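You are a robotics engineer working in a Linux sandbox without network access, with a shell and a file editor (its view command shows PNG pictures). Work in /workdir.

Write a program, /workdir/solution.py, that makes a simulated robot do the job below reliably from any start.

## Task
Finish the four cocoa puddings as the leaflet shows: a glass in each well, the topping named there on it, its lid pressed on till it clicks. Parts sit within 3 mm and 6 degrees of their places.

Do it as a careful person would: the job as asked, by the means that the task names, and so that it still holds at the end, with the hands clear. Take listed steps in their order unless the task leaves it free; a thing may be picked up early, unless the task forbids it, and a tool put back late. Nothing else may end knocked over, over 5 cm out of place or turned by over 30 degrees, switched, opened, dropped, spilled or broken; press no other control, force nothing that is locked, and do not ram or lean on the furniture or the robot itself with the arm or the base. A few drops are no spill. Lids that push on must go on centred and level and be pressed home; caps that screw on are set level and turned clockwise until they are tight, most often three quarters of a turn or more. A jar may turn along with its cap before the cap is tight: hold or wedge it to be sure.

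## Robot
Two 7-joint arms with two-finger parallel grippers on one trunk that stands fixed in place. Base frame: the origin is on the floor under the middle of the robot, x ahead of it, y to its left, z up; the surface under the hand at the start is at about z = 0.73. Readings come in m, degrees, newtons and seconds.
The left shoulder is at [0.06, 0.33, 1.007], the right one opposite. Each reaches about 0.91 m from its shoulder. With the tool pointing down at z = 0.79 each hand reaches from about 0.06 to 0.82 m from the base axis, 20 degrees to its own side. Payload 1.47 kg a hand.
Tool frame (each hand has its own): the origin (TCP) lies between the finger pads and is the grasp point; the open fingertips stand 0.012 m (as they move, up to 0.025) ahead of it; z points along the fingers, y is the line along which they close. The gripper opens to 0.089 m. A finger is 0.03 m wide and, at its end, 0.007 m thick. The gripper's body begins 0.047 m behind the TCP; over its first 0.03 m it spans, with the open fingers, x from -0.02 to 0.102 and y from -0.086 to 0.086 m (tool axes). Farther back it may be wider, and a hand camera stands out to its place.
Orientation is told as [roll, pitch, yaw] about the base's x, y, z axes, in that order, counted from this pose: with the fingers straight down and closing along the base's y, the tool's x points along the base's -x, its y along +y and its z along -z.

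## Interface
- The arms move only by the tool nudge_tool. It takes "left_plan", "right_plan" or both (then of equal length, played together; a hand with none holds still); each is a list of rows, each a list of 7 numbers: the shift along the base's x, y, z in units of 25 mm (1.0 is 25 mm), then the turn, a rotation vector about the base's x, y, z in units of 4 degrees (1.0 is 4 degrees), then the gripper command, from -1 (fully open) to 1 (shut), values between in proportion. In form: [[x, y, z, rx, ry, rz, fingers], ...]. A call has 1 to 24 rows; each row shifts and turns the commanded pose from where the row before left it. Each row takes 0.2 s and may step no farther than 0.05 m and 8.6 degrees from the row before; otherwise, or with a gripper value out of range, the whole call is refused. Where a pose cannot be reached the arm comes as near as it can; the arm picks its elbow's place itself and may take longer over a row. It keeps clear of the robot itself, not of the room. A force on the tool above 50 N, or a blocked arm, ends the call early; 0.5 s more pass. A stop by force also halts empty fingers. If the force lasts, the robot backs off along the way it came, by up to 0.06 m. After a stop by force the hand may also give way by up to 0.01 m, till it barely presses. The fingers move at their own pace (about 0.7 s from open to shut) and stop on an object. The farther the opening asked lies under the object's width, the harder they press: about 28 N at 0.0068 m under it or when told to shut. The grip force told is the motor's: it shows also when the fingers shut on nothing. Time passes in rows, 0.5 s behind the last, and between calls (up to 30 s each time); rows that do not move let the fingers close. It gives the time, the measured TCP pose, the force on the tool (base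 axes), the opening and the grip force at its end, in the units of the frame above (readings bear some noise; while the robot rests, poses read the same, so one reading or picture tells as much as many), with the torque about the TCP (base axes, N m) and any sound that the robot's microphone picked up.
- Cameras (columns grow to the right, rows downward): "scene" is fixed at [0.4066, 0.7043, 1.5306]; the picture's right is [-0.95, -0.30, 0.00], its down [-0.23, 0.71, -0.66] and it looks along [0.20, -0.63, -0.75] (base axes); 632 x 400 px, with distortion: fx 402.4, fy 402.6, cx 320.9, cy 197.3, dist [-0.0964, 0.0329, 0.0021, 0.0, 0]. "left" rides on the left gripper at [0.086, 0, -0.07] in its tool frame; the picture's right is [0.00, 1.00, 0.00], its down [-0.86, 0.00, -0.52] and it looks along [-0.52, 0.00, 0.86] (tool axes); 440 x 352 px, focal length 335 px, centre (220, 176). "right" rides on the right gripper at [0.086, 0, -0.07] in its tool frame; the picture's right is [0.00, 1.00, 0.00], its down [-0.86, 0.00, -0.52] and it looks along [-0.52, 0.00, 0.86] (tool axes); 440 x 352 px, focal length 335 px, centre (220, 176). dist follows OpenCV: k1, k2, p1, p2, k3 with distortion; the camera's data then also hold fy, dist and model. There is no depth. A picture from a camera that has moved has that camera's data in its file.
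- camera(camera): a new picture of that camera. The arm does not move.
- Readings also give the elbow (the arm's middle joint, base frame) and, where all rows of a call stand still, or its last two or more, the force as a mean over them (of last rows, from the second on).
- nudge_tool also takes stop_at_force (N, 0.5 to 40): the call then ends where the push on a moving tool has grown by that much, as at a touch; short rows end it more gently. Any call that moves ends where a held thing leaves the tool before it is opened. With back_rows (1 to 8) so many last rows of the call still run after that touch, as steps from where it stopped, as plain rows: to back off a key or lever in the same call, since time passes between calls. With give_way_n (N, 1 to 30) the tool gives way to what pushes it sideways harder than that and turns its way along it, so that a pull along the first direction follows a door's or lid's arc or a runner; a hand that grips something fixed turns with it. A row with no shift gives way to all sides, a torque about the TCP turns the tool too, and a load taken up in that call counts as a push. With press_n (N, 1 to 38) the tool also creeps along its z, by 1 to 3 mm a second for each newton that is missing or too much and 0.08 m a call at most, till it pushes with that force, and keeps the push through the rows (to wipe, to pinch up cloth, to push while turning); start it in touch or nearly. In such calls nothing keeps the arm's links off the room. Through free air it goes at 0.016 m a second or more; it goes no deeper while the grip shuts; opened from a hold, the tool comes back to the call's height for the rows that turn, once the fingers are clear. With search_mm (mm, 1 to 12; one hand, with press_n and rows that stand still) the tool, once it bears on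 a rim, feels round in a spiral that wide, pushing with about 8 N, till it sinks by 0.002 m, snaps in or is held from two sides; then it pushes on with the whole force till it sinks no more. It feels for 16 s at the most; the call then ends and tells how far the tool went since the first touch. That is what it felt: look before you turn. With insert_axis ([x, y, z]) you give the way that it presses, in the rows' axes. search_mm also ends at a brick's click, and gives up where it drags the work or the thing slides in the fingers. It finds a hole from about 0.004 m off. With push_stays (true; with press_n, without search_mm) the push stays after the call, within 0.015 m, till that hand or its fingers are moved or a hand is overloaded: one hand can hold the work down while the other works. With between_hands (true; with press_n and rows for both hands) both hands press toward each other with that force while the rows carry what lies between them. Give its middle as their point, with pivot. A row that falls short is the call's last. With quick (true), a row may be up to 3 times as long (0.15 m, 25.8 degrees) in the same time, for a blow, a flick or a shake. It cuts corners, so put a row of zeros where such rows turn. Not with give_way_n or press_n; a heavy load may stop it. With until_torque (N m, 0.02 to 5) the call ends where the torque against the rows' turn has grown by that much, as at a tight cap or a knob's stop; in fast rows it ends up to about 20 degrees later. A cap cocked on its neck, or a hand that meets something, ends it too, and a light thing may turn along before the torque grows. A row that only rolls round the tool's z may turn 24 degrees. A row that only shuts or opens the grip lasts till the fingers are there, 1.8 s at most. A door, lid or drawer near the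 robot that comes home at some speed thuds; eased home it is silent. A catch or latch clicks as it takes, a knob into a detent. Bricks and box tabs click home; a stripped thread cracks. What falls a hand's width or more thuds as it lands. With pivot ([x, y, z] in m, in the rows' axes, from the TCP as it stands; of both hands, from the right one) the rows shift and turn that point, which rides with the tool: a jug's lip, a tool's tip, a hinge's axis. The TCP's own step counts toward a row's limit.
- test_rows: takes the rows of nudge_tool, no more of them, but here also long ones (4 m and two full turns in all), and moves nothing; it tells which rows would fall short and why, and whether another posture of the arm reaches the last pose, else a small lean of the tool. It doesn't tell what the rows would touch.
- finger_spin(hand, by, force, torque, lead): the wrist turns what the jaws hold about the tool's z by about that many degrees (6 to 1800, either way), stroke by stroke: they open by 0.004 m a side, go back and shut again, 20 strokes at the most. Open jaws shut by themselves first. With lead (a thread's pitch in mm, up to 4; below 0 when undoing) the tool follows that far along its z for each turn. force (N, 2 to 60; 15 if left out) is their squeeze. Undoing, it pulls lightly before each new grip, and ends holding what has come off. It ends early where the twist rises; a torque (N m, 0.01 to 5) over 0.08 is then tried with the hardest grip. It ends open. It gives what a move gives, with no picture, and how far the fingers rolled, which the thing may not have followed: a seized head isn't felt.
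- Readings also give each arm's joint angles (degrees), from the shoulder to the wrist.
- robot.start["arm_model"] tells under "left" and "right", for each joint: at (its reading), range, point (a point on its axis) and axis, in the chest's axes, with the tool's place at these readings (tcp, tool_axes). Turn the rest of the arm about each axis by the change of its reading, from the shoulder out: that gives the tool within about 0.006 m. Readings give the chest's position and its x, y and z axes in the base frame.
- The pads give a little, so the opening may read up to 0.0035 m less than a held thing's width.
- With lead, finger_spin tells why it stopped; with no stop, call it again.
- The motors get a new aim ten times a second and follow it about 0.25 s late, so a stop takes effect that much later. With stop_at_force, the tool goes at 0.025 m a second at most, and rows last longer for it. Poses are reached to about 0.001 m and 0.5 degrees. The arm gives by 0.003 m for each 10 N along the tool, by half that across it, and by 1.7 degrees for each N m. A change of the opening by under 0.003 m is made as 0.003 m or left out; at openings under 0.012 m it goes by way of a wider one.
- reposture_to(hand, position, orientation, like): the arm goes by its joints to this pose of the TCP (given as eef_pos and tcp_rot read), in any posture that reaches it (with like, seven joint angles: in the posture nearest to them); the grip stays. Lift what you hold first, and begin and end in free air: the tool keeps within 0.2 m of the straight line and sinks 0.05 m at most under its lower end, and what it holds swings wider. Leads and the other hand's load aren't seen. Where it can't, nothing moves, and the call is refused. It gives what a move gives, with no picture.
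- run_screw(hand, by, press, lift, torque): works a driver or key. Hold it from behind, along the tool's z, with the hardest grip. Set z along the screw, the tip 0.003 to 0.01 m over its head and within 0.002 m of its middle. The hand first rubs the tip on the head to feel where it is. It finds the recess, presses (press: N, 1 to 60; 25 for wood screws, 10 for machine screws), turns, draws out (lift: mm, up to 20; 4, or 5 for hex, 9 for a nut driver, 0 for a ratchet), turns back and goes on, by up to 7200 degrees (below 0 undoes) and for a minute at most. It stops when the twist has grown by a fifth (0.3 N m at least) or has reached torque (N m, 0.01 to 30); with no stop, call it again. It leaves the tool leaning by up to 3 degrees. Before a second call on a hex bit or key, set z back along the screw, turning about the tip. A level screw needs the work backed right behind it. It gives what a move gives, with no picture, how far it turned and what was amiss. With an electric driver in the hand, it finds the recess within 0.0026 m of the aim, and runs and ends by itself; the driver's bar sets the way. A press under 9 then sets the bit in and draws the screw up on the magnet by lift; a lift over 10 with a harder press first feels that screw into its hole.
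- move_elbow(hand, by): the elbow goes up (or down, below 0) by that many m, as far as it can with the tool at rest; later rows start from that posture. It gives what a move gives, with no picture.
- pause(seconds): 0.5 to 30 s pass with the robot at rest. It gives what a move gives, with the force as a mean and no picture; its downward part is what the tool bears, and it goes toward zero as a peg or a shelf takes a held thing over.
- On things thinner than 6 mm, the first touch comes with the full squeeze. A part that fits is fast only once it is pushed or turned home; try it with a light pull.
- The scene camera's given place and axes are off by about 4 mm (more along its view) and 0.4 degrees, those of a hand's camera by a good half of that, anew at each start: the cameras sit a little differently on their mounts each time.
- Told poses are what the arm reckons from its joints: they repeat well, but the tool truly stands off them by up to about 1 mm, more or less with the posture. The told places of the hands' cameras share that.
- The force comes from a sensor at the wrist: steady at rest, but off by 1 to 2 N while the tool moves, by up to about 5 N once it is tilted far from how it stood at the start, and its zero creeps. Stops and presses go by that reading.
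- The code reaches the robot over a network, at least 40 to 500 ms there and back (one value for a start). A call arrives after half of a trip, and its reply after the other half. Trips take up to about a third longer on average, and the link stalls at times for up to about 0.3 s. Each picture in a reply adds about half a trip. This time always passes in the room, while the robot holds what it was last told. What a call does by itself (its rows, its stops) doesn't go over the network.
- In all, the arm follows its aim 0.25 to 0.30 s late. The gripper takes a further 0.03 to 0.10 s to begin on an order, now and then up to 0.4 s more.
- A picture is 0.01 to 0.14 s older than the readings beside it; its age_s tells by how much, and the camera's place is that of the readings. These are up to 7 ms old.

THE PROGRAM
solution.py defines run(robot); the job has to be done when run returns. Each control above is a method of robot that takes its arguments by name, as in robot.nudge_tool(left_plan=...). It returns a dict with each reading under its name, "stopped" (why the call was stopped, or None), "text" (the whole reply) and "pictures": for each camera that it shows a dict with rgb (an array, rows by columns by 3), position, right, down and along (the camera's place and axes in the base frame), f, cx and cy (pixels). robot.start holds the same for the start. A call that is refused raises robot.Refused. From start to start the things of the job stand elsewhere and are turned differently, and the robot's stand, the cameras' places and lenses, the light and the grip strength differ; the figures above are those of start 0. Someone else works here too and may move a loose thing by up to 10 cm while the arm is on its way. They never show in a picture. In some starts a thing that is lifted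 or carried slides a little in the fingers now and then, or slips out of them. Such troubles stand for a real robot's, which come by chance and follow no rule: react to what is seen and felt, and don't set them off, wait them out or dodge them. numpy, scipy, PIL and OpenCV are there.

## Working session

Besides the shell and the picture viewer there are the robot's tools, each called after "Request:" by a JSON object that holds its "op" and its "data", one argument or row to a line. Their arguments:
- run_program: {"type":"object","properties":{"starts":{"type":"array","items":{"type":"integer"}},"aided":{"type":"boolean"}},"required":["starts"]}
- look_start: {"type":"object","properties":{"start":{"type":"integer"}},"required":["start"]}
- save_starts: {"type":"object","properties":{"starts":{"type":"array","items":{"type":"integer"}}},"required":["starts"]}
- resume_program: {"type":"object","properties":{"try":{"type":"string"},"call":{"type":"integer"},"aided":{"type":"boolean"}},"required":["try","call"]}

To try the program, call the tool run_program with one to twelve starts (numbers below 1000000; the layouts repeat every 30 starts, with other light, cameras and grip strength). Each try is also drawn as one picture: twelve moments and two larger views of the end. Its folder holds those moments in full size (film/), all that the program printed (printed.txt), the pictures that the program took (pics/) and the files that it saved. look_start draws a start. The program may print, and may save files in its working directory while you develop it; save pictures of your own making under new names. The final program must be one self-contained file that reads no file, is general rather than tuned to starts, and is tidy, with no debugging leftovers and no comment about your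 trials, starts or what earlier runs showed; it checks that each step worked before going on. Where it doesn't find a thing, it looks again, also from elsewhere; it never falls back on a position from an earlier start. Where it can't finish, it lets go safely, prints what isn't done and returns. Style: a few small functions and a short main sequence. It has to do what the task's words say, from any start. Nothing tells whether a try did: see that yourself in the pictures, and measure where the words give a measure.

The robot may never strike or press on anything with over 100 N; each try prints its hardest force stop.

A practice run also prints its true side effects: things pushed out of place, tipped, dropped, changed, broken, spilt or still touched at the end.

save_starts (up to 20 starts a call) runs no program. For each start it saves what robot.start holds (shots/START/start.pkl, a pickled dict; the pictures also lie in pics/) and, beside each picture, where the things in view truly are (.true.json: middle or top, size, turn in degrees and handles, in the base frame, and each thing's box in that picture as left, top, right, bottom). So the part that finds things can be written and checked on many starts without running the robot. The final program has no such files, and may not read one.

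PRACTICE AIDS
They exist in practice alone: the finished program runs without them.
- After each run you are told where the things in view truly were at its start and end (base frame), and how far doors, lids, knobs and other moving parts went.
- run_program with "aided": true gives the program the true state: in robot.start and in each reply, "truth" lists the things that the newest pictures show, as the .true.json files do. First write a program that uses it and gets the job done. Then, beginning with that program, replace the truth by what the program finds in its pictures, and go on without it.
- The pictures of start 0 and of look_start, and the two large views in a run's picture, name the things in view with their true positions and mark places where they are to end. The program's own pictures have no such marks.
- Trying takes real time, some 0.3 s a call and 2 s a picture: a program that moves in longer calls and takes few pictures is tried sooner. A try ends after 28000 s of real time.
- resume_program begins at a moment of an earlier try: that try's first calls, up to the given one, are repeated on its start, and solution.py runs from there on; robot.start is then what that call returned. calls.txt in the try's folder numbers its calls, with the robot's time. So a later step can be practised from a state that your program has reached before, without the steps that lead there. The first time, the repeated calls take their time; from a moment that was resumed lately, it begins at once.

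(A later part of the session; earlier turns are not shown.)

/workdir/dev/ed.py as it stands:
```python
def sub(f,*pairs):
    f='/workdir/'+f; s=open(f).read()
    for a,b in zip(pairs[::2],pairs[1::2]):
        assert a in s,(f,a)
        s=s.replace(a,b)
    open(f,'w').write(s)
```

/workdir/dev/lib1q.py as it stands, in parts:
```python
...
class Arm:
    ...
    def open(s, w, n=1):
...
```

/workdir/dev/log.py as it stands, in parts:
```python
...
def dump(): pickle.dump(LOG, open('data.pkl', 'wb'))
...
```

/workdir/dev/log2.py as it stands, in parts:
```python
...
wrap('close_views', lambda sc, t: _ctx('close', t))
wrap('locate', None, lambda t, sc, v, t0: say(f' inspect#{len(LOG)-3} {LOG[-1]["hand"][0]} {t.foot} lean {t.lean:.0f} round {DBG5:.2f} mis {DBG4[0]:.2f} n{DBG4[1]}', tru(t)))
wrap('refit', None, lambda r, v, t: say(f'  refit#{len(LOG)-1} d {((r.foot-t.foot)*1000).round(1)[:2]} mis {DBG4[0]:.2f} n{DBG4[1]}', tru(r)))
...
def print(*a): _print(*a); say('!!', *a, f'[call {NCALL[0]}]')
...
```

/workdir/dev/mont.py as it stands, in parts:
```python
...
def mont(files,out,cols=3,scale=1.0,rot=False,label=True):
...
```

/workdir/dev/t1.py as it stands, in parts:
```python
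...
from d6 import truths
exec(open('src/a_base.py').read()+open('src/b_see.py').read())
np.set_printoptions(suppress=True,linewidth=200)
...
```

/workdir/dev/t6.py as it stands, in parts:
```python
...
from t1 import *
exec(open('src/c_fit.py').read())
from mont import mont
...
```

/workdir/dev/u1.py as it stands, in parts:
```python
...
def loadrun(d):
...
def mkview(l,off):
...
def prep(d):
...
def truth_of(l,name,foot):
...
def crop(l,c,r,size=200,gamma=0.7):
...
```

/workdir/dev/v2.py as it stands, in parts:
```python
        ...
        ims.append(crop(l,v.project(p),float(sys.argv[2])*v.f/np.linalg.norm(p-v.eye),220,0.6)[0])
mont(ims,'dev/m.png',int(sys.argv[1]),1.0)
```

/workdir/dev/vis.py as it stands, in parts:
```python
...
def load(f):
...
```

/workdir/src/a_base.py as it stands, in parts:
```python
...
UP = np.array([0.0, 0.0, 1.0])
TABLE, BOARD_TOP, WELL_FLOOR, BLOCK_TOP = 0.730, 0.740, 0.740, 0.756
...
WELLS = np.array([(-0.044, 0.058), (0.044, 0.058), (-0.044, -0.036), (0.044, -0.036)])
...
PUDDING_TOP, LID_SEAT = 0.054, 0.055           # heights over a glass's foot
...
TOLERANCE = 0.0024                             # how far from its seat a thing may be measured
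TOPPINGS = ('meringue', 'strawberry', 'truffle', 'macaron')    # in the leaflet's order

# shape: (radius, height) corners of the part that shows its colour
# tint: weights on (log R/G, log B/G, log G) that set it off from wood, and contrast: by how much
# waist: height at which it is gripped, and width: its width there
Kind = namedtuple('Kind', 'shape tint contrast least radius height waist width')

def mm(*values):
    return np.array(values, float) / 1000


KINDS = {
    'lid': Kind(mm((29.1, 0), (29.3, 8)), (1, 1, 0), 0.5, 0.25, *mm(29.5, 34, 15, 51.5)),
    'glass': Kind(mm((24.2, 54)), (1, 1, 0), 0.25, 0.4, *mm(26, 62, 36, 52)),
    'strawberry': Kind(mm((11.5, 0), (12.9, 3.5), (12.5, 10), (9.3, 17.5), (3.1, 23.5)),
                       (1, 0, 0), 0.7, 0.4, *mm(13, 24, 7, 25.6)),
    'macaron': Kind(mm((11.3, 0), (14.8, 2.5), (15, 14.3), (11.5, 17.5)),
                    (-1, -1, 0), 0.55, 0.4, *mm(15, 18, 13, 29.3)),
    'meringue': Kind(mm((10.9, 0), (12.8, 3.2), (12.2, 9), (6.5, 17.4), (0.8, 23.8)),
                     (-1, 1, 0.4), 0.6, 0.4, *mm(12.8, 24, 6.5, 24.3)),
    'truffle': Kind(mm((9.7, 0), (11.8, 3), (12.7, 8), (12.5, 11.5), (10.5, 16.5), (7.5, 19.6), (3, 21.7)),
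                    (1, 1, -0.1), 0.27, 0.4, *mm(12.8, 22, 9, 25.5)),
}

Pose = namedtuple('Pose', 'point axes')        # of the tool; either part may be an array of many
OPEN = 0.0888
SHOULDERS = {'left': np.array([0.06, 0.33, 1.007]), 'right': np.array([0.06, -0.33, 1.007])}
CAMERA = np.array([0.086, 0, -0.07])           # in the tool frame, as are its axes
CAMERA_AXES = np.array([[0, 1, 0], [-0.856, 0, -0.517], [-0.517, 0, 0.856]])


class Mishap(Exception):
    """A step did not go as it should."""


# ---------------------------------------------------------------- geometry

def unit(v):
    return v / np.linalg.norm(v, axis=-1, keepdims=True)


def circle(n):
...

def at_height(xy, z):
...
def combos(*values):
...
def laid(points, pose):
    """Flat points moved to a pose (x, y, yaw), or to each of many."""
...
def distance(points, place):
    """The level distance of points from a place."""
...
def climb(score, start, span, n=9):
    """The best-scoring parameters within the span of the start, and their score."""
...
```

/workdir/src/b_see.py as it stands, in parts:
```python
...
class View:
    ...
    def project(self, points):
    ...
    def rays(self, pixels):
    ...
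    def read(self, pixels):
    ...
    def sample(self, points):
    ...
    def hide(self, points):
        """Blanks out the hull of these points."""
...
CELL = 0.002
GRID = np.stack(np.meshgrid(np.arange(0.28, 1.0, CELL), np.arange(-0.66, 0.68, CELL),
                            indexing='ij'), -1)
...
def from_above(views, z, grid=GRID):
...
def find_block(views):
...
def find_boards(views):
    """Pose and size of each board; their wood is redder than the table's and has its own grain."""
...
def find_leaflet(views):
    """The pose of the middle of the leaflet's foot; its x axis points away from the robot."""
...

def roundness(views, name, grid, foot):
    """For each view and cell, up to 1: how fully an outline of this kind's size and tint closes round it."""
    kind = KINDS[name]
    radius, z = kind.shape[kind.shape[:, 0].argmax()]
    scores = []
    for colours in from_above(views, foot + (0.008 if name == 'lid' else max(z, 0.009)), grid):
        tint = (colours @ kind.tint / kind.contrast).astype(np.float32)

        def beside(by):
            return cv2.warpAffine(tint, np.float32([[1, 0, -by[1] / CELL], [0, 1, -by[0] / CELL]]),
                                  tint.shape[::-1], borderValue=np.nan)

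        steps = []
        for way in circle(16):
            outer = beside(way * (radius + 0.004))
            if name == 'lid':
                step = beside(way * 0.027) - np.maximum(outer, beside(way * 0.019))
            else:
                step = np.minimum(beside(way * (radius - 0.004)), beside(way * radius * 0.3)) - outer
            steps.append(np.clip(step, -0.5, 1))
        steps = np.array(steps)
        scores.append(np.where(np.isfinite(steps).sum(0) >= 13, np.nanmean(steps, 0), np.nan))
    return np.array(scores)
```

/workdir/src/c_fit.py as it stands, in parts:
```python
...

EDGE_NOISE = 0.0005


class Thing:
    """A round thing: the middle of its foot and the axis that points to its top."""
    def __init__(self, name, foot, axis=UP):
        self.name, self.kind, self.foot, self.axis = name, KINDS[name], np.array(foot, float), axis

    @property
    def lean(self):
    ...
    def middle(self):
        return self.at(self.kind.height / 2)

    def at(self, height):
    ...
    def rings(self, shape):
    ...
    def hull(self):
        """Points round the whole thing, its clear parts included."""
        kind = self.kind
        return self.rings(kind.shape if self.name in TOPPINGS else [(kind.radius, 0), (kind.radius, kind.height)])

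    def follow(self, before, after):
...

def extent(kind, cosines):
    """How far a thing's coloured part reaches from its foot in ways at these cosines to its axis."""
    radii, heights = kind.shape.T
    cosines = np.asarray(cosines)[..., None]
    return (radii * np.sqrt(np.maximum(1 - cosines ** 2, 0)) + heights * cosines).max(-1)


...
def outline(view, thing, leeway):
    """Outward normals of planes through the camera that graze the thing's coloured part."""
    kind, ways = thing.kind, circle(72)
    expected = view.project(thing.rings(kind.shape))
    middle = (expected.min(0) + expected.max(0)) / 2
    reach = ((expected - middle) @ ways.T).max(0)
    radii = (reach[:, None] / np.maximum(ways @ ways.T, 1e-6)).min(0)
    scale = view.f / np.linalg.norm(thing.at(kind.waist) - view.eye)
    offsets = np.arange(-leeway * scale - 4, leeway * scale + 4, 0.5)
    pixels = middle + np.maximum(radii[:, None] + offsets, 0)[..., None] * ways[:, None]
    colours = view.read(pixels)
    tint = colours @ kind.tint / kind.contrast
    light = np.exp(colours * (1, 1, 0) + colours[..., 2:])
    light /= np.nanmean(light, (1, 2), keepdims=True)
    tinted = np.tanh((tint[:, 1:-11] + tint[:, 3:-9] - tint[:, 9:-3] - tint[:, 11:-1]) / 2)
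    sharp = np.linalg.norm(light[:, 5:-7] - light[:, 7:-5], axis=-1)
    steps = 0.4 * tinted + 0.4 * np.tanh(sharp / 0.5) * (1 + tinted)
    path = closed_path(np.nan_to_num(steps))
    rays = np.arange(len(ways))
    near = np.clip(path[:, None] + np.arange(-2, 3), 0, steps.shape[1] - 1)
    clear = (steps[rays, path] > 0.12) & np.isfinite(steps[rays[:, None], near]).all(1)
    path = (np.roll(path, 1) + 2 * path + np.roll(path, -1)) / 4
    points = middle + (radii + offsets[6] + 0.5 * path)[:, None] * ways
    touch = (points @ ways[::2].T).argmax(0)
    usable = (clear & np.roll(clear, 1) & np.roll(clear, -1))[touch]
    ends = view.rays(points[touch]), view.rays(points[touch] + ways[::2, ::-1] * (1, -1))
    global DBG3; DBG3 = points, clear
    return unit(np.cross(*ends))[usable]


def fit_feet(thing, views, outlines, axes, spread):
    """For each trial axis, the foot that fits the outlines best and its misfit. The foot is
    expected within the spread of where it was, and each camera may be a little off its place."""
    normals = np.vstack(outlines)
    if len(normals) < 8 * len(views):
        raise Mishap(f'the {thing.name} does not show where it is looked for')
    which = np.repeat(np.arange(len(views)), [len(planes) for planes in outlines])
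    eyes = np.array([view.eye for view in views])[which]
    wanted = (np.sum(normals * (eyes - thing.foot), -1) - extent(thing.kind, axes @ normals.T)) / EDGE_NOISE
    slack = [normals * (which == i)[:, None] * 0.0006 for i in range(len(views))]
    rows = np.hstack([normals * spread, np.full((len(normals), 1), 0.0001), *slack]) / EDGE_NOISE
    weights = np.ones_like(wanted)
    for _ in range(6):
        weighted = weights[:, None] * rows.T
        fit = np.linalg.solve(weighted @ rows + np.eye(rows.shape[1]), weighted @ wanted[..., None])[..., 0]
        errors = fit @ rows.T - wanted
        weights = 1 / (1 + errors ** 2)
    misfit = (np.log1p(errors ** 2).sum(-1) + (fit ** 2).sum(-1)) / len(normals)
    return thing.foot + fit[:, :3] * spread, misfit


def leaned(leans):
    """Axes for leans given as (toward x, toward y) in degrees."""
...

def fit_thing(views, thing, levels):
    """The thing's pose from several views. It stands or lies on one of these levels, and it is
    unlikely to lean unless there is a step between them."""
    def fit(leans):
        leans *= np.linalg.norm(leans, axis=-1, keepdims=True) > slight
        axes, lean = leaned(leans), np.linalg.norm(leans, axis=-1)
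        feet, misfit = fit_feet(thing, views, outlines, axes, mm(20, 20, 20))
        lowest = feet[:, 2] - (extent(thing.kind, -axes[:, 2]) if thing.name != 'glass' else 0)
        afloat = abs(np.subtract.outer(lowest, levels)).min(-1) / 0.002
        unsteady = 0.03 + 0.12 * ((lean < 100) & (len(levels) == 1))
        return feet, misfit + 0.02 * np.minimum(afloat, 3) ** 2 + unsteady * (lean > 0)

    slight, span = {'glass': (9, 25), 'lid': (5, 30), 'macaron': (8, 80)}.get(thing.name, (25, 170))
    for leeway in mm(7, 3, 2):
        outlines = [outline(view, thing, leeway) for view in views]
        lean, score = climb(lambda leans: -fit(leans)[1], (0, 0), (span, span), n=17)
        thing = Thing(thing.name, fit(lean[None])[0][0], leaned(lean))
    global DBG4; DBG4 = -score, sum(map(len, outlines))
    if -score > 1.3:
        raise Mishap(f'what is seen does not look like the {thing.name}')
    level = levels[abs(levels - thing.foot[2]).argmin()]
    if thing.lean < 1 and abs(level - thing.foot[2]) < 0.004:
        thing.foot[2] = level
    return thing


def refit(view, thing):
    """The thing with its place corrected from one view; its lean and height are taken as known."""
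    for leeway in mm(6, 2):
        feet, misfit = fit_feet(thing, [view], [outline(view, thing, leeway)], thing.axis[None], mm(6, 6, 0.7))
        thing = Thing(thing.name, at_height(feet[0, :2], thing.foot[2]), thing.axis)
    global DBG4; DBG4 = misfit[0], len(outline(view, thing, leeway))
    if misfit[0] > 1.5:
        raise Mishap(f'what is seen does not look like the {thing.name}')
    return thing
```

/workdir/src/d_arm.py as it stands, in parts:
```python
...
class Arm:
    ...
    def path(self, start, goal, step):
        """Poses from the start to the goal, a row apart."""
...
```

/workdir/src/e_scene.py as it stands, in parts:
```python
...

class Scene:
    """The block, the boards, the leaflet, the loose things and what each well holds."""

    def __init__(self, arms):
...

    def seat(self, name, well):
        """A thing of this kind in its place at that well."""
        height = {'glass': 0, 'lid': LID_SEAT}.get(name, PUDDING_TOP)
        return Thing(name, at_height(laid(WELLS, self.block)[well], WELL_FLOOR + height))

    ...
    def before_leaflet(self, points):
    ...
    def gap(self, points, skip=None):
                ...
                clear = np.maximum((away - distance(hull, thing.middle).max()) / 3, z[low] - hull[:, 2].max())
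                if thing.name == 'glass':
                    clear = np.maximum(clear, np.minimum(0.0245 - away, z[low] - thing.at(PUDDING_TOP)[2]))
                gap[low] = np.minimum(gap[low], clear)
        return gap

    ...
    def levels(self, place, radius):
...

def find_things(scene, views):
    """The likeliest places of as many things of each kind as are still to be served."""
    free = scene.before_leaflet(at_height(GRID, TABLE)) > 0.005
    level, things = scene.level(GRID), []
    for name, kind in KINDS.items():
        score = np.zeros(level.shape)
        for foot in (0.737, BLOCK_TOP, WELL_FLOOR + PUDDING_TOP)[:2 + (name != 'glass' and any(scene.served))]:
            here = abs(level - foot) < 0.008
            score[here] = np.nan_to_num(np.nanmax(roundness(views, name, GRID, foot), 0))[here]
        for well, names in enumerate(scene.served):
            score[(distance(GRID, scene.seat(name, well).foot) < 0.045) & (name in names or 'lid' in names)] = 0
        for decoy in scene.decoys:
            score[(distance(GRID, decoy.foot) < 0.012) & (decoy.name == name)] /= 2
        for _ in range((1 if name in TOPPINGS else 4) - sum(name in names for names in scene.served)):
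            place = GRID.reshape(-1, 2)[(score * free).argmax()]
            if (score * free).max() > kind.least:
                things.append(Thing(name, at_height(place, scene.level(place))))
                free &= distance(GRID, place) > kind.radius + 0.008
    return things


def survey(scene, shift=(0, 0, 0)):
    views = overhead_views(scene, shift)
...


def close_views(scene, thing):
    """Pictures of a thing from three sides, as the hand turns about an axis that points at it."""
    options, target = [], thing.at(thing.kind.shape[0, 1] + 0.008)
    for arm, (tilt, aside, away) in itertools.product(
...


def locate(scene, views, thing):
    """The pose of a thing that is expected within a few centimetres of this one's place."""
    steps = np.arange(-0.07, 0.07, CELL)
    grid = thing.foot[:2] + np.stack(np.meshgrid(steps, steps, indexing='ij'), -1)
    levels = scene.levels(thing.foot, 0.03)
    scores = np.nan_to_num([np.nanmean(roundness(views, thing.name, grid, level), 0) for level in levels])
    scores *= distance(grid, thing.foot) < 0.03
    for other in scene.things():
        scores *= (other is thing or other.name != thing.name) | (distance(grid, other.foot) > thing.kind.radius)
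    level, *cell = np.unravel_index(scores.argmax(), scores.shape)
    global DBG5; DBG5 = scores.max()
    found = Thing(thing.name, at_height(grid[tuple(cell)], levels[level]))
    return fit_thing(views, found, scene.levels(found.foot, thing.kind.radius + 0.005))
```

```bash
cd /workdir && cat > /tmp/e.py <<'E'
import sys,re; sys.path.insert(0,'dev')
from ed import sub
s=open('src/a_base.py').read()
a=s.index('# shape: (radius'); b=s.index("Pose = namedtuple")
s=s[:a]+'''

def mm(*values):
    return np.array(values, float) / 1000


# shape: (radius, height) corners of the part that shows its colour, and body: of the whole thing
# tint: weights on (log R/G, log B/G, log G) that set it off from its ground, and contrast: by how much
# waist: height at which it is gripped, and width: its width there
# leans: the least lean that pictures can tell, and the most that is looked for
Kind = namedtuple('Kind', 'shape body tint contrast waist width leans')


def topping(corners, tint, contrast, waist, width, leans=(25, 170)):
    return Kind(mm(*corners), mm(*corners), tint, contrast, *mm(waist, width), leans)


KINDS = {
    'lid': Kind(mm((29.1, 0), (29.3, 8)), mm((29.3, 0), (29.3, 8), (18, 27), (6, 34)),
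                (1, 1, 0), 0.5, *mm(15, 51.5), (5, 30)),
    'glass': Kind(mm((24.2, 54)), mm((26, 0), (26, 62)), (1, 1, 0), 0.25, *mm(36, 52), (9, 28)),
    'strawberry': topping([(11.5, 0), (12.9, 3.5), (12.5, 10), (9.3, 17.5), (3.1, 23.5)],
                          (1, 0, 0), 0.7, 7, 25.6),
    'macaron': topping([(11.3, 0), (14.8, 2.5), (15, 14.3), (11.5, 17.5)], (-1, -1, 0), 0.55, 13, 29.3, (8, 80)),
    'meringue': topping([(10.9, 0), (12.8, 3.2), (12.2, 9), (6.5, 17.4), (0.8, 23.8)],
                        (-1, 1, 0.4), 0.6, 6.5, 24.3),
    'truffle': topping([(9.7, 0), (11.8, 3), (12.7, 8), (12.5, 11.5), (10.5, 16.5), (7.5, 19.6), (3, 21.7)],
                       (1, 1, -0.1), 0.27, 9, 25.5),
}
FALLEN_GLASS = KINDS['glass']._replace(shape=mm((24.2, 7), (24.3, 31), (24.2, 54)), leans=(0, 100))
TRUFFLE_ON_PUDDING = KINDS['truffle']._replace(tint=(-1, 0, 0.4), contrast=0.25)

'''+s[b:]
s=s.replace("in the leaflet's order\n\n\n\n","in the leaflet's order\n\n\n")
open('src/a_base.py','w').write(s)
sub('src/b_see.py','''def roundness(views, name, grid, foot):
    """For each view and cell, up to 1: how fully an outline of this kind's size and tint closes round it."""
    kind = KINDS[name]
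    radius, z = kind.shape[kind.shape[:, 0].argmax()]
    scores = []
    for colours in from_above(views, foot + (0.008 if name == 'lid' else max(z, 0.009)), grid):
''','''def roundness(views, model, grid):
    """For each view and cell, up to 1: how fully an outline of the model's size and tint closes round it."""
    kind, scores = model.kind, []
    radius, z = kind.shape[kind.shape[:, 0].argmax()]
    for colours in from_above(views, model.at(max(z, 0.008))[2], grid):
''',"if name == 'lid':\n                step","if model.name == 'lid':\n                step")
sub('src/c_fit.py','''        self.name, self.kind, self.foot, self.axis = name, KINDS[name], np.array(foot, float), axis

''','''        self.name, self.foot, self.axis = name, np.array(foot, float), axis
        self.radius, self.height = KINDS[name].body.max(0)

    @property
    def kind(self):
        if self.name == 'glass' and self.lean > 40:
            return FALLEN_GLASS
        return TRUFFLE_ON_PUDDING if self.name == 'truffle' and self.foot[2] > 0.78 else KINDS[self.name]

''',"self.at(self.kind.height / 2)","self.at(self.height / 2)",
'''        kind = self.kind
        return self.rings(kind.shape if self.name in TOPPINGS else [(kind.radius, 0), (kind.radius, kind.height)])
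''','''        return self.rings(self.kind.body)
''','''def extent(kind, cosines):
    """How far a thing's coloured part reaches from its foot in ways at these cosines to its axis."""
    radii, heights = kind.shape.T
''','''def extent(shape, cosines):
    """How far a round shape reaches from its foot in ways at these cosines to its axis."""
    radii, heights = shape.T
''','''    ends = view.rays(points[touch]), view.rays(points[touch] + ways[::2, ::-1] * (1, -1))
    global DBG3; DBG3 = points, clear
    return unit(np.cross(*ends))[usable]
''','''    normals = unit(np.cross(view.rays(points[touch]), view.rays(points[touch] + ways[::2, ::-1] * (1, -1))))
    global DBG3; DBG3 = points, clear
    if len(kind.shape) == 1:                   # where a glass's side shows, it blurs the pudding's edge
        usable &= normals @ thing.axis > SIDE
    return normals[usable]
''',"EDGE_NOISE = 0.0005\n","EDGE_NOISE = 0.0005\nSIDE = -0.1\n",
'''    wanted = (np.sum(normals * (eyes - thing.foot), -1) - extent(thing.kind, axes @ normals.T)) / EDGE_NOISE
''','''    feet = thing.middle - axes * thing.height / 2
    wanted = (np.sum(normals * eyes, -1) - feet @ normals.T - extent(thing.kind.shape, axes @ normals.T)) / EDGE_NOISE
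''',"return thing.foot + fit[:, :3] * spread, misfit","return feet + fit[:, :3] * spread, misfit",
"The foot is\n    expected","The thing is\n    expected")
s=open('src/c_fit.py').read()
a=s.index('def fit_thing'); b=s.index("def refit")
s=s[:a]+'''def fit_thing(views, thing, levels):
    """The thing's pose from several views, and its misfit. It stands or lies on one of these
    levels, and it is unlikely to lean unless there is a step between them."""
    def fit(leans):
        leans *= np.linalg.norm(leans, axis=-1, keepdims=True) > slight
        axes, lean = leaned(leans), np.linalg.norm(leans, axis=-1)
        feet, misfit = fit_feet(thing, views, outlines, axes, mm(20, 20, 20))
        lowest = feet[:, 2] - extent(thing.kind.body, -axes[:, 2])
        afloat = abs(np.subtract.outer(lowest, levels)).min(-1) / 0.002
        unsteady = 0.03 + 0.12 * ((lean < 80) & (len(levels) == 1))
        return feet, misfit + 0.02 * np.minimum(afloat, 3) ** 2 + unsteady * (lean > 0)

    slight, span = thing.kind.leans
    for leeway in (0.3 * thing.radius + 0.003, 0.003, 0.002):
        outlines = [outline(view, thing, leeway) for view in views]
        lean, score = climb(lambda leans: -fit(leans)[1], (0, 0), (span, span), n=17)
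        thing = Thing(thing.name, fit(lean[None])[0][0], leaned(lean))
    level = levels[abs(levels - thing.foot[2]).argmin()]
    if thing.lean < 1 and abs(level - thing.foot[2]) < 0.004:
        thing.foot[2] = level
    global DBG4; DBG4 = -score, sum(map(len, outlines))
    return thing, -score


def right_way_round(views, glass):
    """A fallen glass with its ends told apart: the thick foot looks greener than the rim."""
    def redness(height):
        return np.nanmean([view.sample(glass.rings([(0.022, height)]))[:, 0] for view in views])

    for view in views:
        view.hide(glass.rings(glass.kind.shape))
    foot, beyond_foot, rim, beyond_rim = map(redness, mm(3, -6, 58, 67))
    global DBG7; DBG7 = np.round([foot, beyond_foot, rim, beyond_rim], 3)
    if foot - beyond_foot > rim - beyond_rim and glass.lean > 70:
        return Thing('glass', glass.at(0.061), -glass.axis)
    return glass


'''+s[b:]
open('src/c_fit.py','w').write(s)
s=open('src/e_scene.py').read()
a=s.index('def locate')
s=s[:a]+'''def locate(scene, views, thing):
    """The pose of a thing that is expected within a few centimetres of this one's place."""
    steps = np.arange(-0.07, 0.07, CELL)
    grid = thing.middle[:2] + np.stack(np.meshgrid(steps, steps, indexing='ij'), -1)
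    near = distance(grid, thing.middle) < 0.03
    for other in scene.things():
        if other is not thing and (other.name != 'glass' or thing.name == 'glass'):
            near &= (distance(grid, other.middle) > other.radius) | (thing.name == 'lid' != other.name)
    fits = []
    for axis in (UP, np.array([1.0, 0, 0]))[:1 + (thing.name == 'glass')]:
        models = [Thing(thing.name, (level + extent(thing.kind.body, -axis[2])) * UP, axis)
                  for level in scene.levels(thing.middle, 0.03)]
        scores = np.nan_to_num([np.nanmean(roundness(views, model, grid), 0) for model in models]) * near
        best, *cell = np.unravel_index(scores.argmax(), scores.shape)
        model = models[best]
        model.foot[:2] = grid[tuple(cell)] - model.middle[:2]
        with contextlib.suppress(Mishap):
            fits.append(fit_thing(views, model, scene.levels(model.middle, thing.radius + 0.005)))
            global DBG5; DBG5 = (scores.max(), [round(f[1], 2) for f in fits])
    found, misfit = min(fits, key=lambda fit: fit[1], default=(None, np.inf))
    if misfit > 1.3:
        raise Mishap(f'no {thing.name} is seen where it is looked for')
    return right_way_round(views, found) if found.kind is FALLEN_GLASS else found
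'''
a=s.index('def find_things'); b=s.index('def survey')
s=s[:a]+'''def find_things(scene, views):
    """The likeliest places of as many things of each kind as are still to be served."""
    free = scene.before_leaflet(at_height(GRID, TABLE)) > 0.005
    level, things = scene.level(GRID), []
    for name in KINDS:
        score = np.zeros(level.shape)
        for foot in (0.737, BLOCK_TOP, WELL_FLOOR + PUDDING_TOP)[:2 + (name != 'glass' and any(scene.served))]:
            here = abs(level - foot) < 0.008
            score[here] = np.nan_to_num(np.nanmax(roundness(views, Thing(name, foot * UP), GRID), 0))[here]
        for centre, names in zip(laid(WELLS, scene.block), scene.served):
            score[(distance(GRID, centre) < 0.04) & (len(names) > layer(name))] = 0
        for decoy in scene.decoys:
            score[(distance(GRID, decoy.foot) < 0.012) & (decoy.name == name)] /= 2
        for _ in range((1 if name in TOPPINGS else 4) - sum(name in names for names in scene.served)):
            place = GRID.reshape(-1, 2)[(score * free).argmax()]
            if (score * free).max() > (0.25 if name == 'lid' else 0.4):
                things.append(Thing(name, at_height(place, scene.level(place))))
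                free &= distance(GRID, place) > things[-1].radius + 0.008
    return things


'''+s[b:]
s=s.replace('''class Scene:''','''def layer(name):
    return {'glass': 0, 'lid': 2}.get(name, 1)


class Scene:''')
s=s.replace('''        height = {'glass': 0, 'lid': LID_SEAT}.get(name, PUDDING_TOP)
''','''        height = (0, PUDDING_TOP, LID_SEAT)[layer(name)]
''')
s=s.replace("options, target = [], thing.at(thing.kind.shape[0, 1] + 0.008)","options, target = [], thing.at(thing.kind.shape[:, 1].mean())")
s=s.replace("if thing.name == 'glass':\n                    clear","if thing.name == 'glass' and thing.lean < 1:\n                    clear")
open('src/e_scene.py','w').write(s)
sub('dev/log2.py','round {DBG5:.2f} mis {DBG4[0]:.2f} n{DBG4[1]}','round {DBG5[0]:.2f} mis {DBG5[1]}')
E
python3 /tmp/e.py
cat > dev/v4.py <<'E'
from u1 import *
import u1
# locate on recorded close views: run:name:[indices]
def scene_for(log,off,served=0):
    sv=[mkview(l,off) for l in [l for l in log if l['tag']=='survey'][:12]]
    class R: start={}
    sc=Scene([Arm(R,s) for s in SHOULDERS]); sc.block,_=find_block(sv); sc.boards=find_boards(sv); sc.leaflet=find_leaflet(sv); return sc
import os
def cached(d):
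    f=d+'/prep.pkl'; log=loadrun(d)
    if not os.path.exists(f):
        _,off=prep(d); sc=scene_for(log,off); pickle.dump((off,sc.block,sc.boards,sc.leaflet),open(f,'wb'))
    off,*r=pickle.load(open(f,'rb'))
    class R: start={}
    sc=Scene([Arm(R,s) for s in SHOULDERS]); sc.block,sc.boards,sc.leaflet=r
    return log,off,sc
if __name__=='__main__':
  for a in sys.argv[1:]:
    d,name,*idx=a.split(':'); d=sorted(glob.glob(f'runs/*{d}'))[-1]; log,off,sc=cached(d)
    for i,l in enumerate(log):
        if l['tag']!='close' or l['name']!=name or l['id']!=i or (idx and str(i) not in idx[0].split(',')): continue
        sc.served=[['glass'] if name!='glass' else [] for _ in WELLS]
        V=[mkview(l,off) for l in log[i:i+3]]; t=truth_of(l,name,l['foot']); t0=time.time()
        try: th=locate(sc,V,Thing(name,l['foot']))
        except Mishap as m: print(a[:12],i,m,t['tilt'],u1.DBG4); continue
        print(a[:12],i,'err',((th.middle-t['centre'])*1000).round(1),f"lean {th.lean:.0f} T{t['tilt']}",round(u1.DBG5[0],2),[float(x) for x in u1.DBG5[1]],u1.DBG4[1],*((th.axis.round(1),u1.DBG7,l.get('dropaxis',np.zeros(0)).round(1)) if th.kind is FALLEN_GLASS else ()),f'{time.time()-t0:.1f}s')
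E
python3 dev/v4.py 014_start18:truffle:65 014_start97:truffle:69 014_start93:truffle:69 015_start102:glass 015_start109:glass 013_start18:glass
```

```text
014_start18: 65 err [ 0.9 -0.  -2.2] lean 134 T0 0.81 [0.54] 102 0.1s
014_start97: 69 err [ 0.1 -0.6 -0.1] lean 0 T0 0.78 [0.14] 101 0.1s
014_start93: 69 err [ -4.5  -0.8 -36.1] lean 80 T0 0.52 [1.24] 56 0.1s
015_start102 12 err [-0.4 -0.4  0. ] lean 0 T0 0.28 [0.28, 0.27] 70 0.2s
015_start102 16 err [-1.2 -0.5  0. ] lean 0 T0 0.34 [0.24, 0.25] 71 0.2s
015_start102 41 err [ 2.4  8.5 -1.1] lean 97 T90 0.48 [1.38, 0.84] 45 [-1.  -0.1 -0.1] [0.237 0.25  0.264 0.205] [-0.5  0.8  0.3] 0.2s
015_start102 44 err [-1.  -0.3  5. ] lean 0 T90 0.55 [0.86, 1.25] 42 0.1s
015_start109 12 err [0.3 1.1 0. ] lean 0 T0 0.32 [0.21, 0.15] 71 0.2s
015_start109 16 err [0.8 0.9 0. ] lean 0 T0 0.33 [0.26, 0.26] 69 0.2s
015_start109 20 err [0.4 1.  0. ] lean 0 T0 0.31 [0.31, 0.24] 69 0.2s
015_start109 45 err [-3.1 -5.4  5.8] lean 131 T90 0.61 [1.41, 1.1] 54 [-0.4 -0.7 -0.7] [0.266 0.276 0.272 0.251] [-0.9  0.4  0.3] 0.2s
013_start18: 12 err [-0.1 -0.9  0. ] lean 0 T0 0.35 [0.19, 0.22] 70 0.2s
013_start18: 17 err [-0.2 -0.6  0. ] lean 0 T0 0.33 [0.37, 0.41] 71 0.2s
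013_start18: 21 err [-0.1 -0.7  0. ] lean 0 T0 0.37 [0.13, 0.18] 69 0.1s
013_start18: 26 err [-0.6 -0.5  0. ] lean 0 T0 0.5 [0.33, 0.33] 70 0.2s
013_start18: 29 err [-1.  -0.4  0. ] lean 0 T0 0.34 [0.23, 0.24] 69 0.2s
013_start18: 34 err [-0.8 -1.5  0.2] lean 16 T15 0.4 [0.27, 0.23] 70 0.2s
013_start18: 38 err [-0.8 -1.3  0. ] lean 0 T0 0.39 [0.14, 0.13] 71 0.2s
013_start18: 43 err [-0.7 -0.7  0. ] lean 0 T0 0.44 [0.45, 0.42] 74 0.2s
013_start18: 46 err [-0.5 -1.1  0. ] lean 0 T0 0.37 [0.21, 0.2] 69 0.2s
013_start18: 51 err [-0.3 -0.8  0. ] lean 0 T0 0.31 [0.38, 0.31] 72 0.2s
013_start18: 55 err [-0.8 -1.4  0. ] lean 0 T0 0.35 [0.17, 0.18] 69 0.2s
013_start18: 60 err [-0.4 -1.   0. ] lean 0 T0 0.3 [0.43, 0.32] 71 0.2s
013_start18: 64 err [-0.3 -0.3  0. ] lean 0 T0 0.43 [0.17, 0.16] 70 0.2s
013_start18: 69 err [0.9 0.1 6.1] lean 102 T50 0.29 [1.47, 1.21] 44 [-1.   0.  -0.2] [0.24  0.205 0.151 0.124] [] 0.2s
013_start18: 84 err [-3.   7.4 -3.9] lean 28 T50 0.31 [1.12] 45 0.1s
013_start18: 88 err [ 0.3 -0.6  0. ] lean 0 T0 0.3 [0.2, 0.19] 73 0.2s
013_start18: 93 err [ 0.1 -0.4  0. ] lean 0 T0 0.29 [0.33, 0.35] 71 0.2s
013_start18: 97 err [-0.1 -0.4  0. ] lean 0 T0 0.38 [0.22, 0.21] 70 0.2s
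013_start18: 102 err [-0.6 -1.2  0. ] lean 0 T0 0.44 [0.4, 0.52] 71 0.2s
013_start18: 105 err [-0.5 -1.4  0. ] lean 0 T0 1.0 [0.17] 69 0.1s
013_start18: 110 err [ 0.3 -1.4 -0.3] lean 17 T20 0.39 [0.45] 80 0.1s
013_start18: 114 no glass is seen where it is looked for 77 (np.float64(0.4529712999554738), 80)
013_start18: 129 err [ -2.2   7.7 -13.5] lean 9 T77 0.6 [1.1, 1.37] 56 0.2s
013_start18: 133 err [-4.   0.8 -3.2] lean 22 T77 0.61 [0.88, 1.38] 51 0.2s
013_start18: 148 err [-5.2  5.3 -8.7] lean 26 T77 0.62 [1.47, 1.15] 47 0.2s
013_start18: 152 err [-0.4 -2.  -0.8] lean 21 T77 0.51 [1.16] 50 0.1s
013_start18: 156 err [ -0.7   8.3 -15.6] lean 7 T77 0.62 [1.2, 1.06] 47 0.2s
013_start18: 160 err [-0.4 -0.3 -1.1] lean 98 T77 0.6 [1.09, 0.88] 60 [ 0.2  1.  -0.1] [0.341 0.354 0.255 0.263] [] 0.2s
013_start18: 164 no glass is seen where it is looked for 78 (np.float64(1.300325179921546), 52)
```

```bash
cd /workdir && cat > dev/v5.py <<'E'
from v4 import *
ims=[]
def spy(view,thing,leeway):
    r=_o(view,thing,leeway); REC.append((view,thing,u1.DBG3,len(r))); return r
_o=u1.outline; u1.outline=spy
for a in sys.argv[2:]:
    d,name,i=a.split(':'); i=int(i); d=sorted(glob.glob(f'runs/*{d}'))[-1]; log,off,sc=cached(d); REC=[]
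    sc.served=[['glass'] if name!='glass' else [] for _ in WELLS]
    V=[mkview(l,off) for l in log[i:i+3]]
    try: locate(sc,V,Thing(name,log[i]['foot']))
    except Mishap: pass
    for k in eval(sys.argv[1]):
        v,th,(pts,clear),n=REC[k]; l=log[i+V.index(v)]
        im,f=crop(l,pts.mean(0),np.abs(pts-pts.mean(0)).max()*1.5,220,0.6)
        for p in cv2.convexHull(v.project(th.rings(th.kind.shape)).astype(np.float32))[:,0]: cv2.circle(im,f(p),1,(255,255,0),-1)
        for p,ok in zip(pts,clear): cv2.circle(im,f(p),1,(0,255,0) if ok else (0,0,255),-1)
        cv2.putText(im,f'{th.lean:.0f} n{n}',(2,14),0,0.5,(255,255,255)); ims.append(im)
mont(ims,'dev/m.png',6,1.0)
E
python3 dev/v5.py '[-9,-8,-7,-3,-2,-1]' 015_start102:glass:41 015_start109:glass:45 013_start18:glass:129 014_start93:truffle:69
```

```text
(no output)
```

View /workdir/dev/m.png

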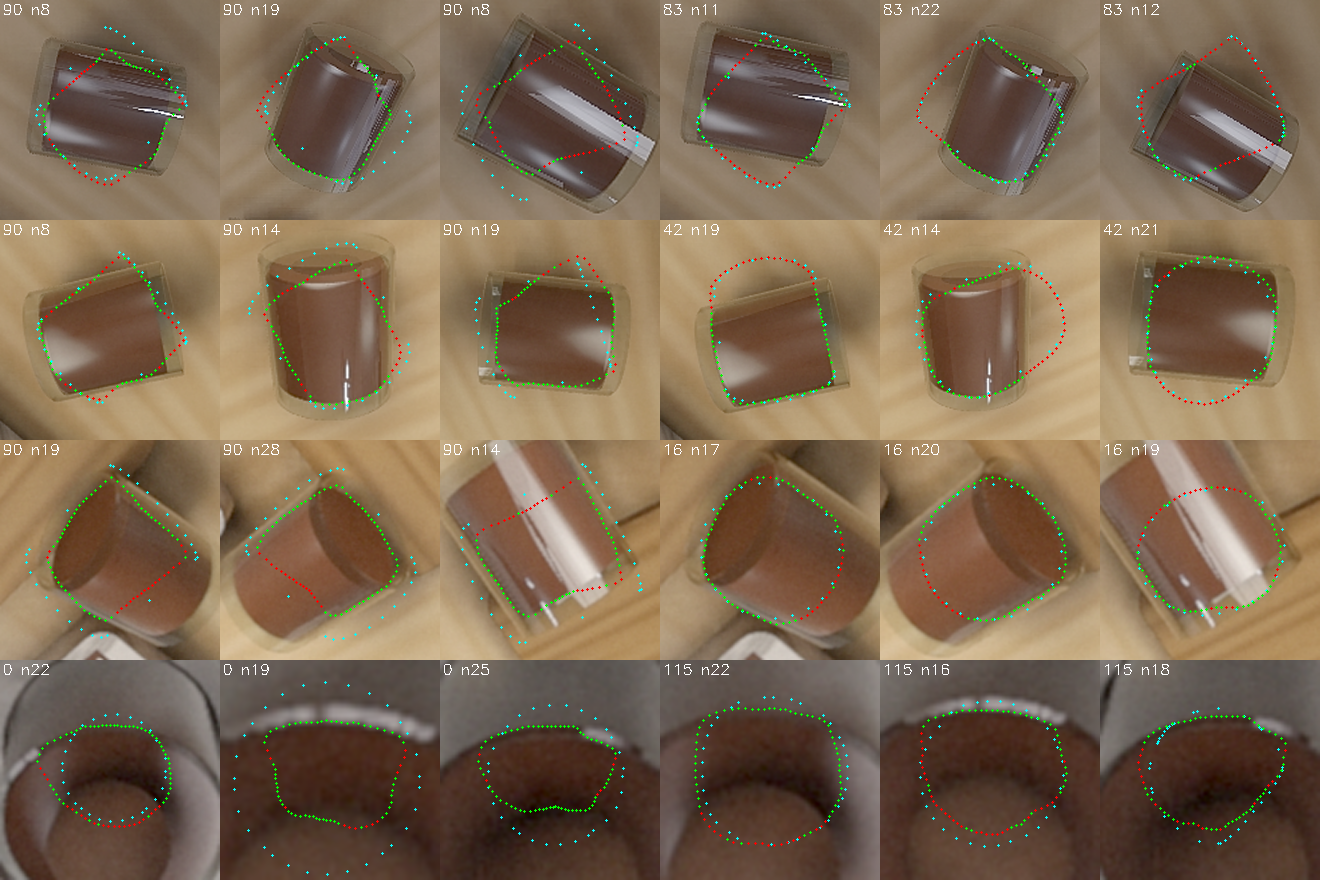

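```bash
cd /workdir && cat > /tmp/e.py <<'E'
import sys,re; sys.path.insert(0,'dev')
from ed import sub
sub('src/b_see.py','''    radius, z = kind.shape[kind.shape[:, 0].argmax()]
''','''    z, cosines = kind.shape[kind.shape[:, 0].argmax(), 1], circle(16) @ model.axis[:2]
''','''        for way in circle(16):
            outer''','''        for way, radius in zip(circle(16), extent(kind.shape - (0, z), cosines)):
            outer''')
sub('src/a_base.py',"contrast=0.25)","contrast=0.25, leans=(0, 0))")
sub('src/e_scene.py','''    for axis in (UP, np.array([1.0, 0, 0]))[:1 + (thing.name == 'glass')]:
        models = [Thing(thing.name, (level + extent(thing.kind.body, -axis[2])) * UP, axis)
                  for level in scene.levels(thing.middle, 0.03)]
        scores = np.nan_to_num([np.nanmean(roundness(views, model, grid), 0) for model in models]) * near
        best, *cell = np.unravel_index(scores.argmax(), scores.shape)
        model = models[best]
        model.foot[:2] = grid[tuple(cell)] - model.middle[:2]
''','''    for axes in ([UP], at_height(circle(16)[:8], 0))[:1 + (thing.name == 'glass')]:
        guesses = []
        for level, axis in itertools.product(scene.levels(thing.middle, 0.03), axes):
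            model = Thing(thing.name, (level + extent(thing.kind.body, -axis[2])) * UP, axis)
            score = np.nan_to_num(np.nanmean(roundness(views, model, grid), 0))
            score *= near & (abs(scene.level(grid) - level) < 0.02)
            model.foot[:2] = grid.reshape(-1, 2)[score.argmax()] - model.middle[:2]
            guesses.append((score.max(), model))
        scores, model = max(guesses, key=lambda guess: guess[0])
''')
E
python3 /tmp/e.py; grep -n "OFFSET\|inspect\|Trying" runs/014_start103/dev.txt | sed -n '/found no way/,$p' | head -3 | cut -c1-100; python3 dev/v4.py 014_start18:truffle:65 014_start97:truffle:69 014_start93:truffle:69 015_start102:glass:41,44 015_start109:glass:45 013_start18:glass:34,69,84,110,129,133,148,152,156,160,164
```

```text
134:!! Trying again: the right hand found no way [call 692]
137: inspect#180 l [0.72  0.058 0.794] lean 0 round 0.99 mis 0.35 n108 err [92.3 89.   0. ] T0
145:!! Trying again: what is seen does not look like the truffle [call 775]
014_start18: 65 err [-0.2 -1.  -0.1] lean 0 T0 0.81 [0.63] 102 0.2s
014_start97: 69 err [ 0.1 -0.6 -0.1] lean 0 T0 0.78 [0.14] 101 0.1s
014_start93: 69 err [-1.5 -0.7 -0.1] lean 0 T0 0.46 [0.58] 86 0.1s
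015_start102 41 err [0.7 0.2 1.2] lean 93 T90 0.48 [1.38, 0.75] 72 [ 0.5 -0.9 -0. ] [0.19  0.217 0.166 0.209] [-0.5  0.8  0.3] 0.2s
015_start102 44 err [-1.  -0.3  5. ] lean 0 T90 0.47 [0.86, 0.94] 45 0.2s
015_start109 45 err [ 0.6  0.3 -2.1] lean 90 T90 0.52 [1.41, 0.88] 73 [ 0.9 -0.4 -0. ] [0.252 0.275 0.224 0.264] [-0.9  0.4  0.3] 0.2s
013_start18: 34 err [-0.9 -1.4  0.2] lean 15 T15 0.4 [0.27, 0.25] 69 0.3s
013_start18: 69 err [-10.    3.3  -8.5] lean 95 T50 0.3 [1.47, 1.21] 49 [-0.  -1.  -0.1] [0.243 0.123 0.21  0.296] [] 0.3s
013_start18: 84 err [-1.6 -0.8 -1.3] lean 48 T50 0.34 [1.12, 0.5] 86 [-0.7  0.3  0.7] [0.103 0.111 0.129 0.204] [] 0.3s
013_start18: 110 err [ 0.3 -1.4 -0.3] lean 17 T20 0.26 [0.45, 0.91] 46 0.3s
013_start18: 129 err [-0.6 -0.1 -3.5] lean 100 T77 0.56 [1.1, 0.71] 76 [-0.2  1.  -0.2] [0.271 0.34  0.229 0.233] [] 0.3s
013_start18: 133 err [ 0.1 -1.  -3.8] lean 103 T77 0.57 [0.88, 0.77] 107 [-0.1  1.  -0.2] [0.291 0.353 0.219 0.274] [] 0.3s
013_start18: 148 err [-0.4 -1.5 -1.8] lean 99 T77 0.58 [1.47, 0.51] 63 [-0.2  1.  -0.2] [0.314 0.357 0.249 0.236] [] 0.3s
013_start18: 152 err [-0.8 -1.8 -3.3] lean 102 T77 0.59 [1.16, 0.98] 93 [-0.1  1.  -0.2] [0.307 0.349 0.245 0.245] [] 0.3s
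013_start18: 156 err [-0.3 -1.  -2.5] lean 101 T77 0.59 [1.2, 0.92] 56 [-0.2  1.  -0.2] [0.314 0.353 0.257 0.236] [] 0.3s
013_start18: 160 err [-1.5 -1.9  2. ] lean 100 T77 0.58 [1.09, 0.98] 52 [-0.3  0.9 -0.2] [0.317 0.358 0.25  0.231] [] 0.3s
013_start18: 164 err [-1.7 -1.8  2.6] lean 98 T78 0.58 [1.35, 0.59] 42 [-0.3  0.9 -0.1] [0.253 0.231 0.315 0.355] [] 0.3s
```

```bash
cd /workdir && cat > dev/v6.py <<'E'
from v4 import *
ims=[]
for d,i in (('015_start102',41),('015_start102',44),('015_start109',45)):
    log,off,sc=cached('runs/'+d)
    for l in log[i:i+3]:
        v=mkview(l,off); t=truth_of(l,'glass',l['foot']); ax=unit(l['dropaxis']*(1,1,0)); th=Thing('glass',np.array(t['centre'])-0.031*ax,ax)
        im,f=crop(l,v.project(th.middle),0.05*v.f/np.linalg.norm(th.middle-v.eye),400,0.8)
        for p in v.project(th.rings([(0.026,0)])): cv2.circle(im,f(p),1,(255,0,0),-1)
        for p in v.project(th.rings([(0.026,0.062)])): cv2.circle(im,f(p),1,(0,0,255),-1)
        for p in v.project(th.rings([(0.0242,0.007),(0.0242,0.054)])): cv2.circle(im,f(p),1,(0,255,0),-1)
        ims.append(im)
mont(ims,'dev/m.png',3,0.85)
E
python3 dev/v6.py
```

```text
(no output)
```

View /workdir/dev/m.png

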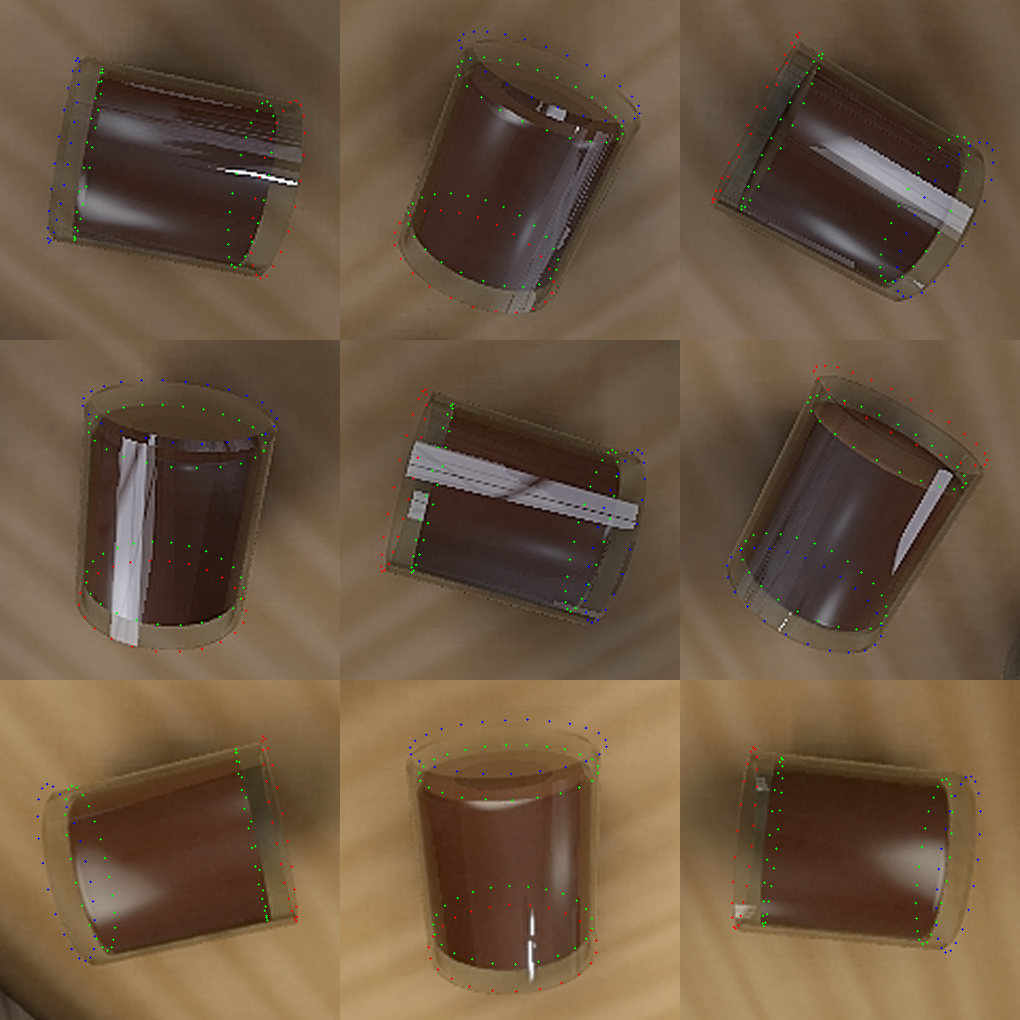

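```bash
cd /workdir && cat > dev/v7.py <<'E'
from v4 import *
from scipy.optimize import minimize
D=[]
for d,idx in (('015_start102',(41,44)),('015_start109',(45,)),('013_start18',(129,133,148,152,156,160))):
    log,off,sc=cached('runs/'+d)
    for i in idx:
        l=log[i]; V=[mkview(l,off) for l in log[i:i+3]]; t=truth_of(l,'glass',l['foot'])
        ax=unit(l['dropaxis']*(1,1,0)) if 'dropaxis' in l else unit(np.array([0.17,-0.96,0.225]))
        D.append((V,Thing('glass',np.array(t['centre'])-0.031*ax,ax)))
def setshape(p): u1.FALLEN_GLASS=u1.FALLEN_GLASS._replace(shape=mm((p[0],p[1]),(p[2],31),(p[3],p[4])))
p=np.array([22.5,7,23.5,24.2,54])
for it in range(3):
    setshape(p); S=[]
    for k,(V,th) in enumerate(D):
        O=[outline(v,th,0.004) for v in V]; leans=np.array([th.lean*unit(th.axis[:2])])+combos(*[np.linspace(-6,6,7)]*2)
        f,m=fit_feet(th,V,O,leaned(leans),mm(2,2,1)); D[k]=V,Thing('glass',f[m.argmin()],leaned(leans)[m.argmin()]); S.append(O)
    def cost(p):
        setshape(p); return np.mean([fit_feet(th,V,O,th.axis[None],mm(2,2,1))[1][0] for (V,th),O in zip(D,S)])+0.01*(p[4]-54)**2
    r=minimize(cost,p,method='Powell',options=dict(xtol=0.05,ftol=1e-3)); p=r.x; print(p.round(1),r.fun,[sum(map(len,O)) for O in S])
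E
python3 dev/v7.py
```

```text
[21.9  7.4 24.  23.5 54.3] 0.43168013444314 [107, 104, 89, 95, 80, 81, 80, 75, 78]
[21.7  7.2 23.4 22.8 54.2] 0.4073123378186069 [107, 103, 106, 102, 106, 99, 106, 100, 103]
[21.6  7.  23.3 22.6 54.2] 0.37598817390473094 [106, 102, 106, 105, 108, 108, 107, 97, 103]
```

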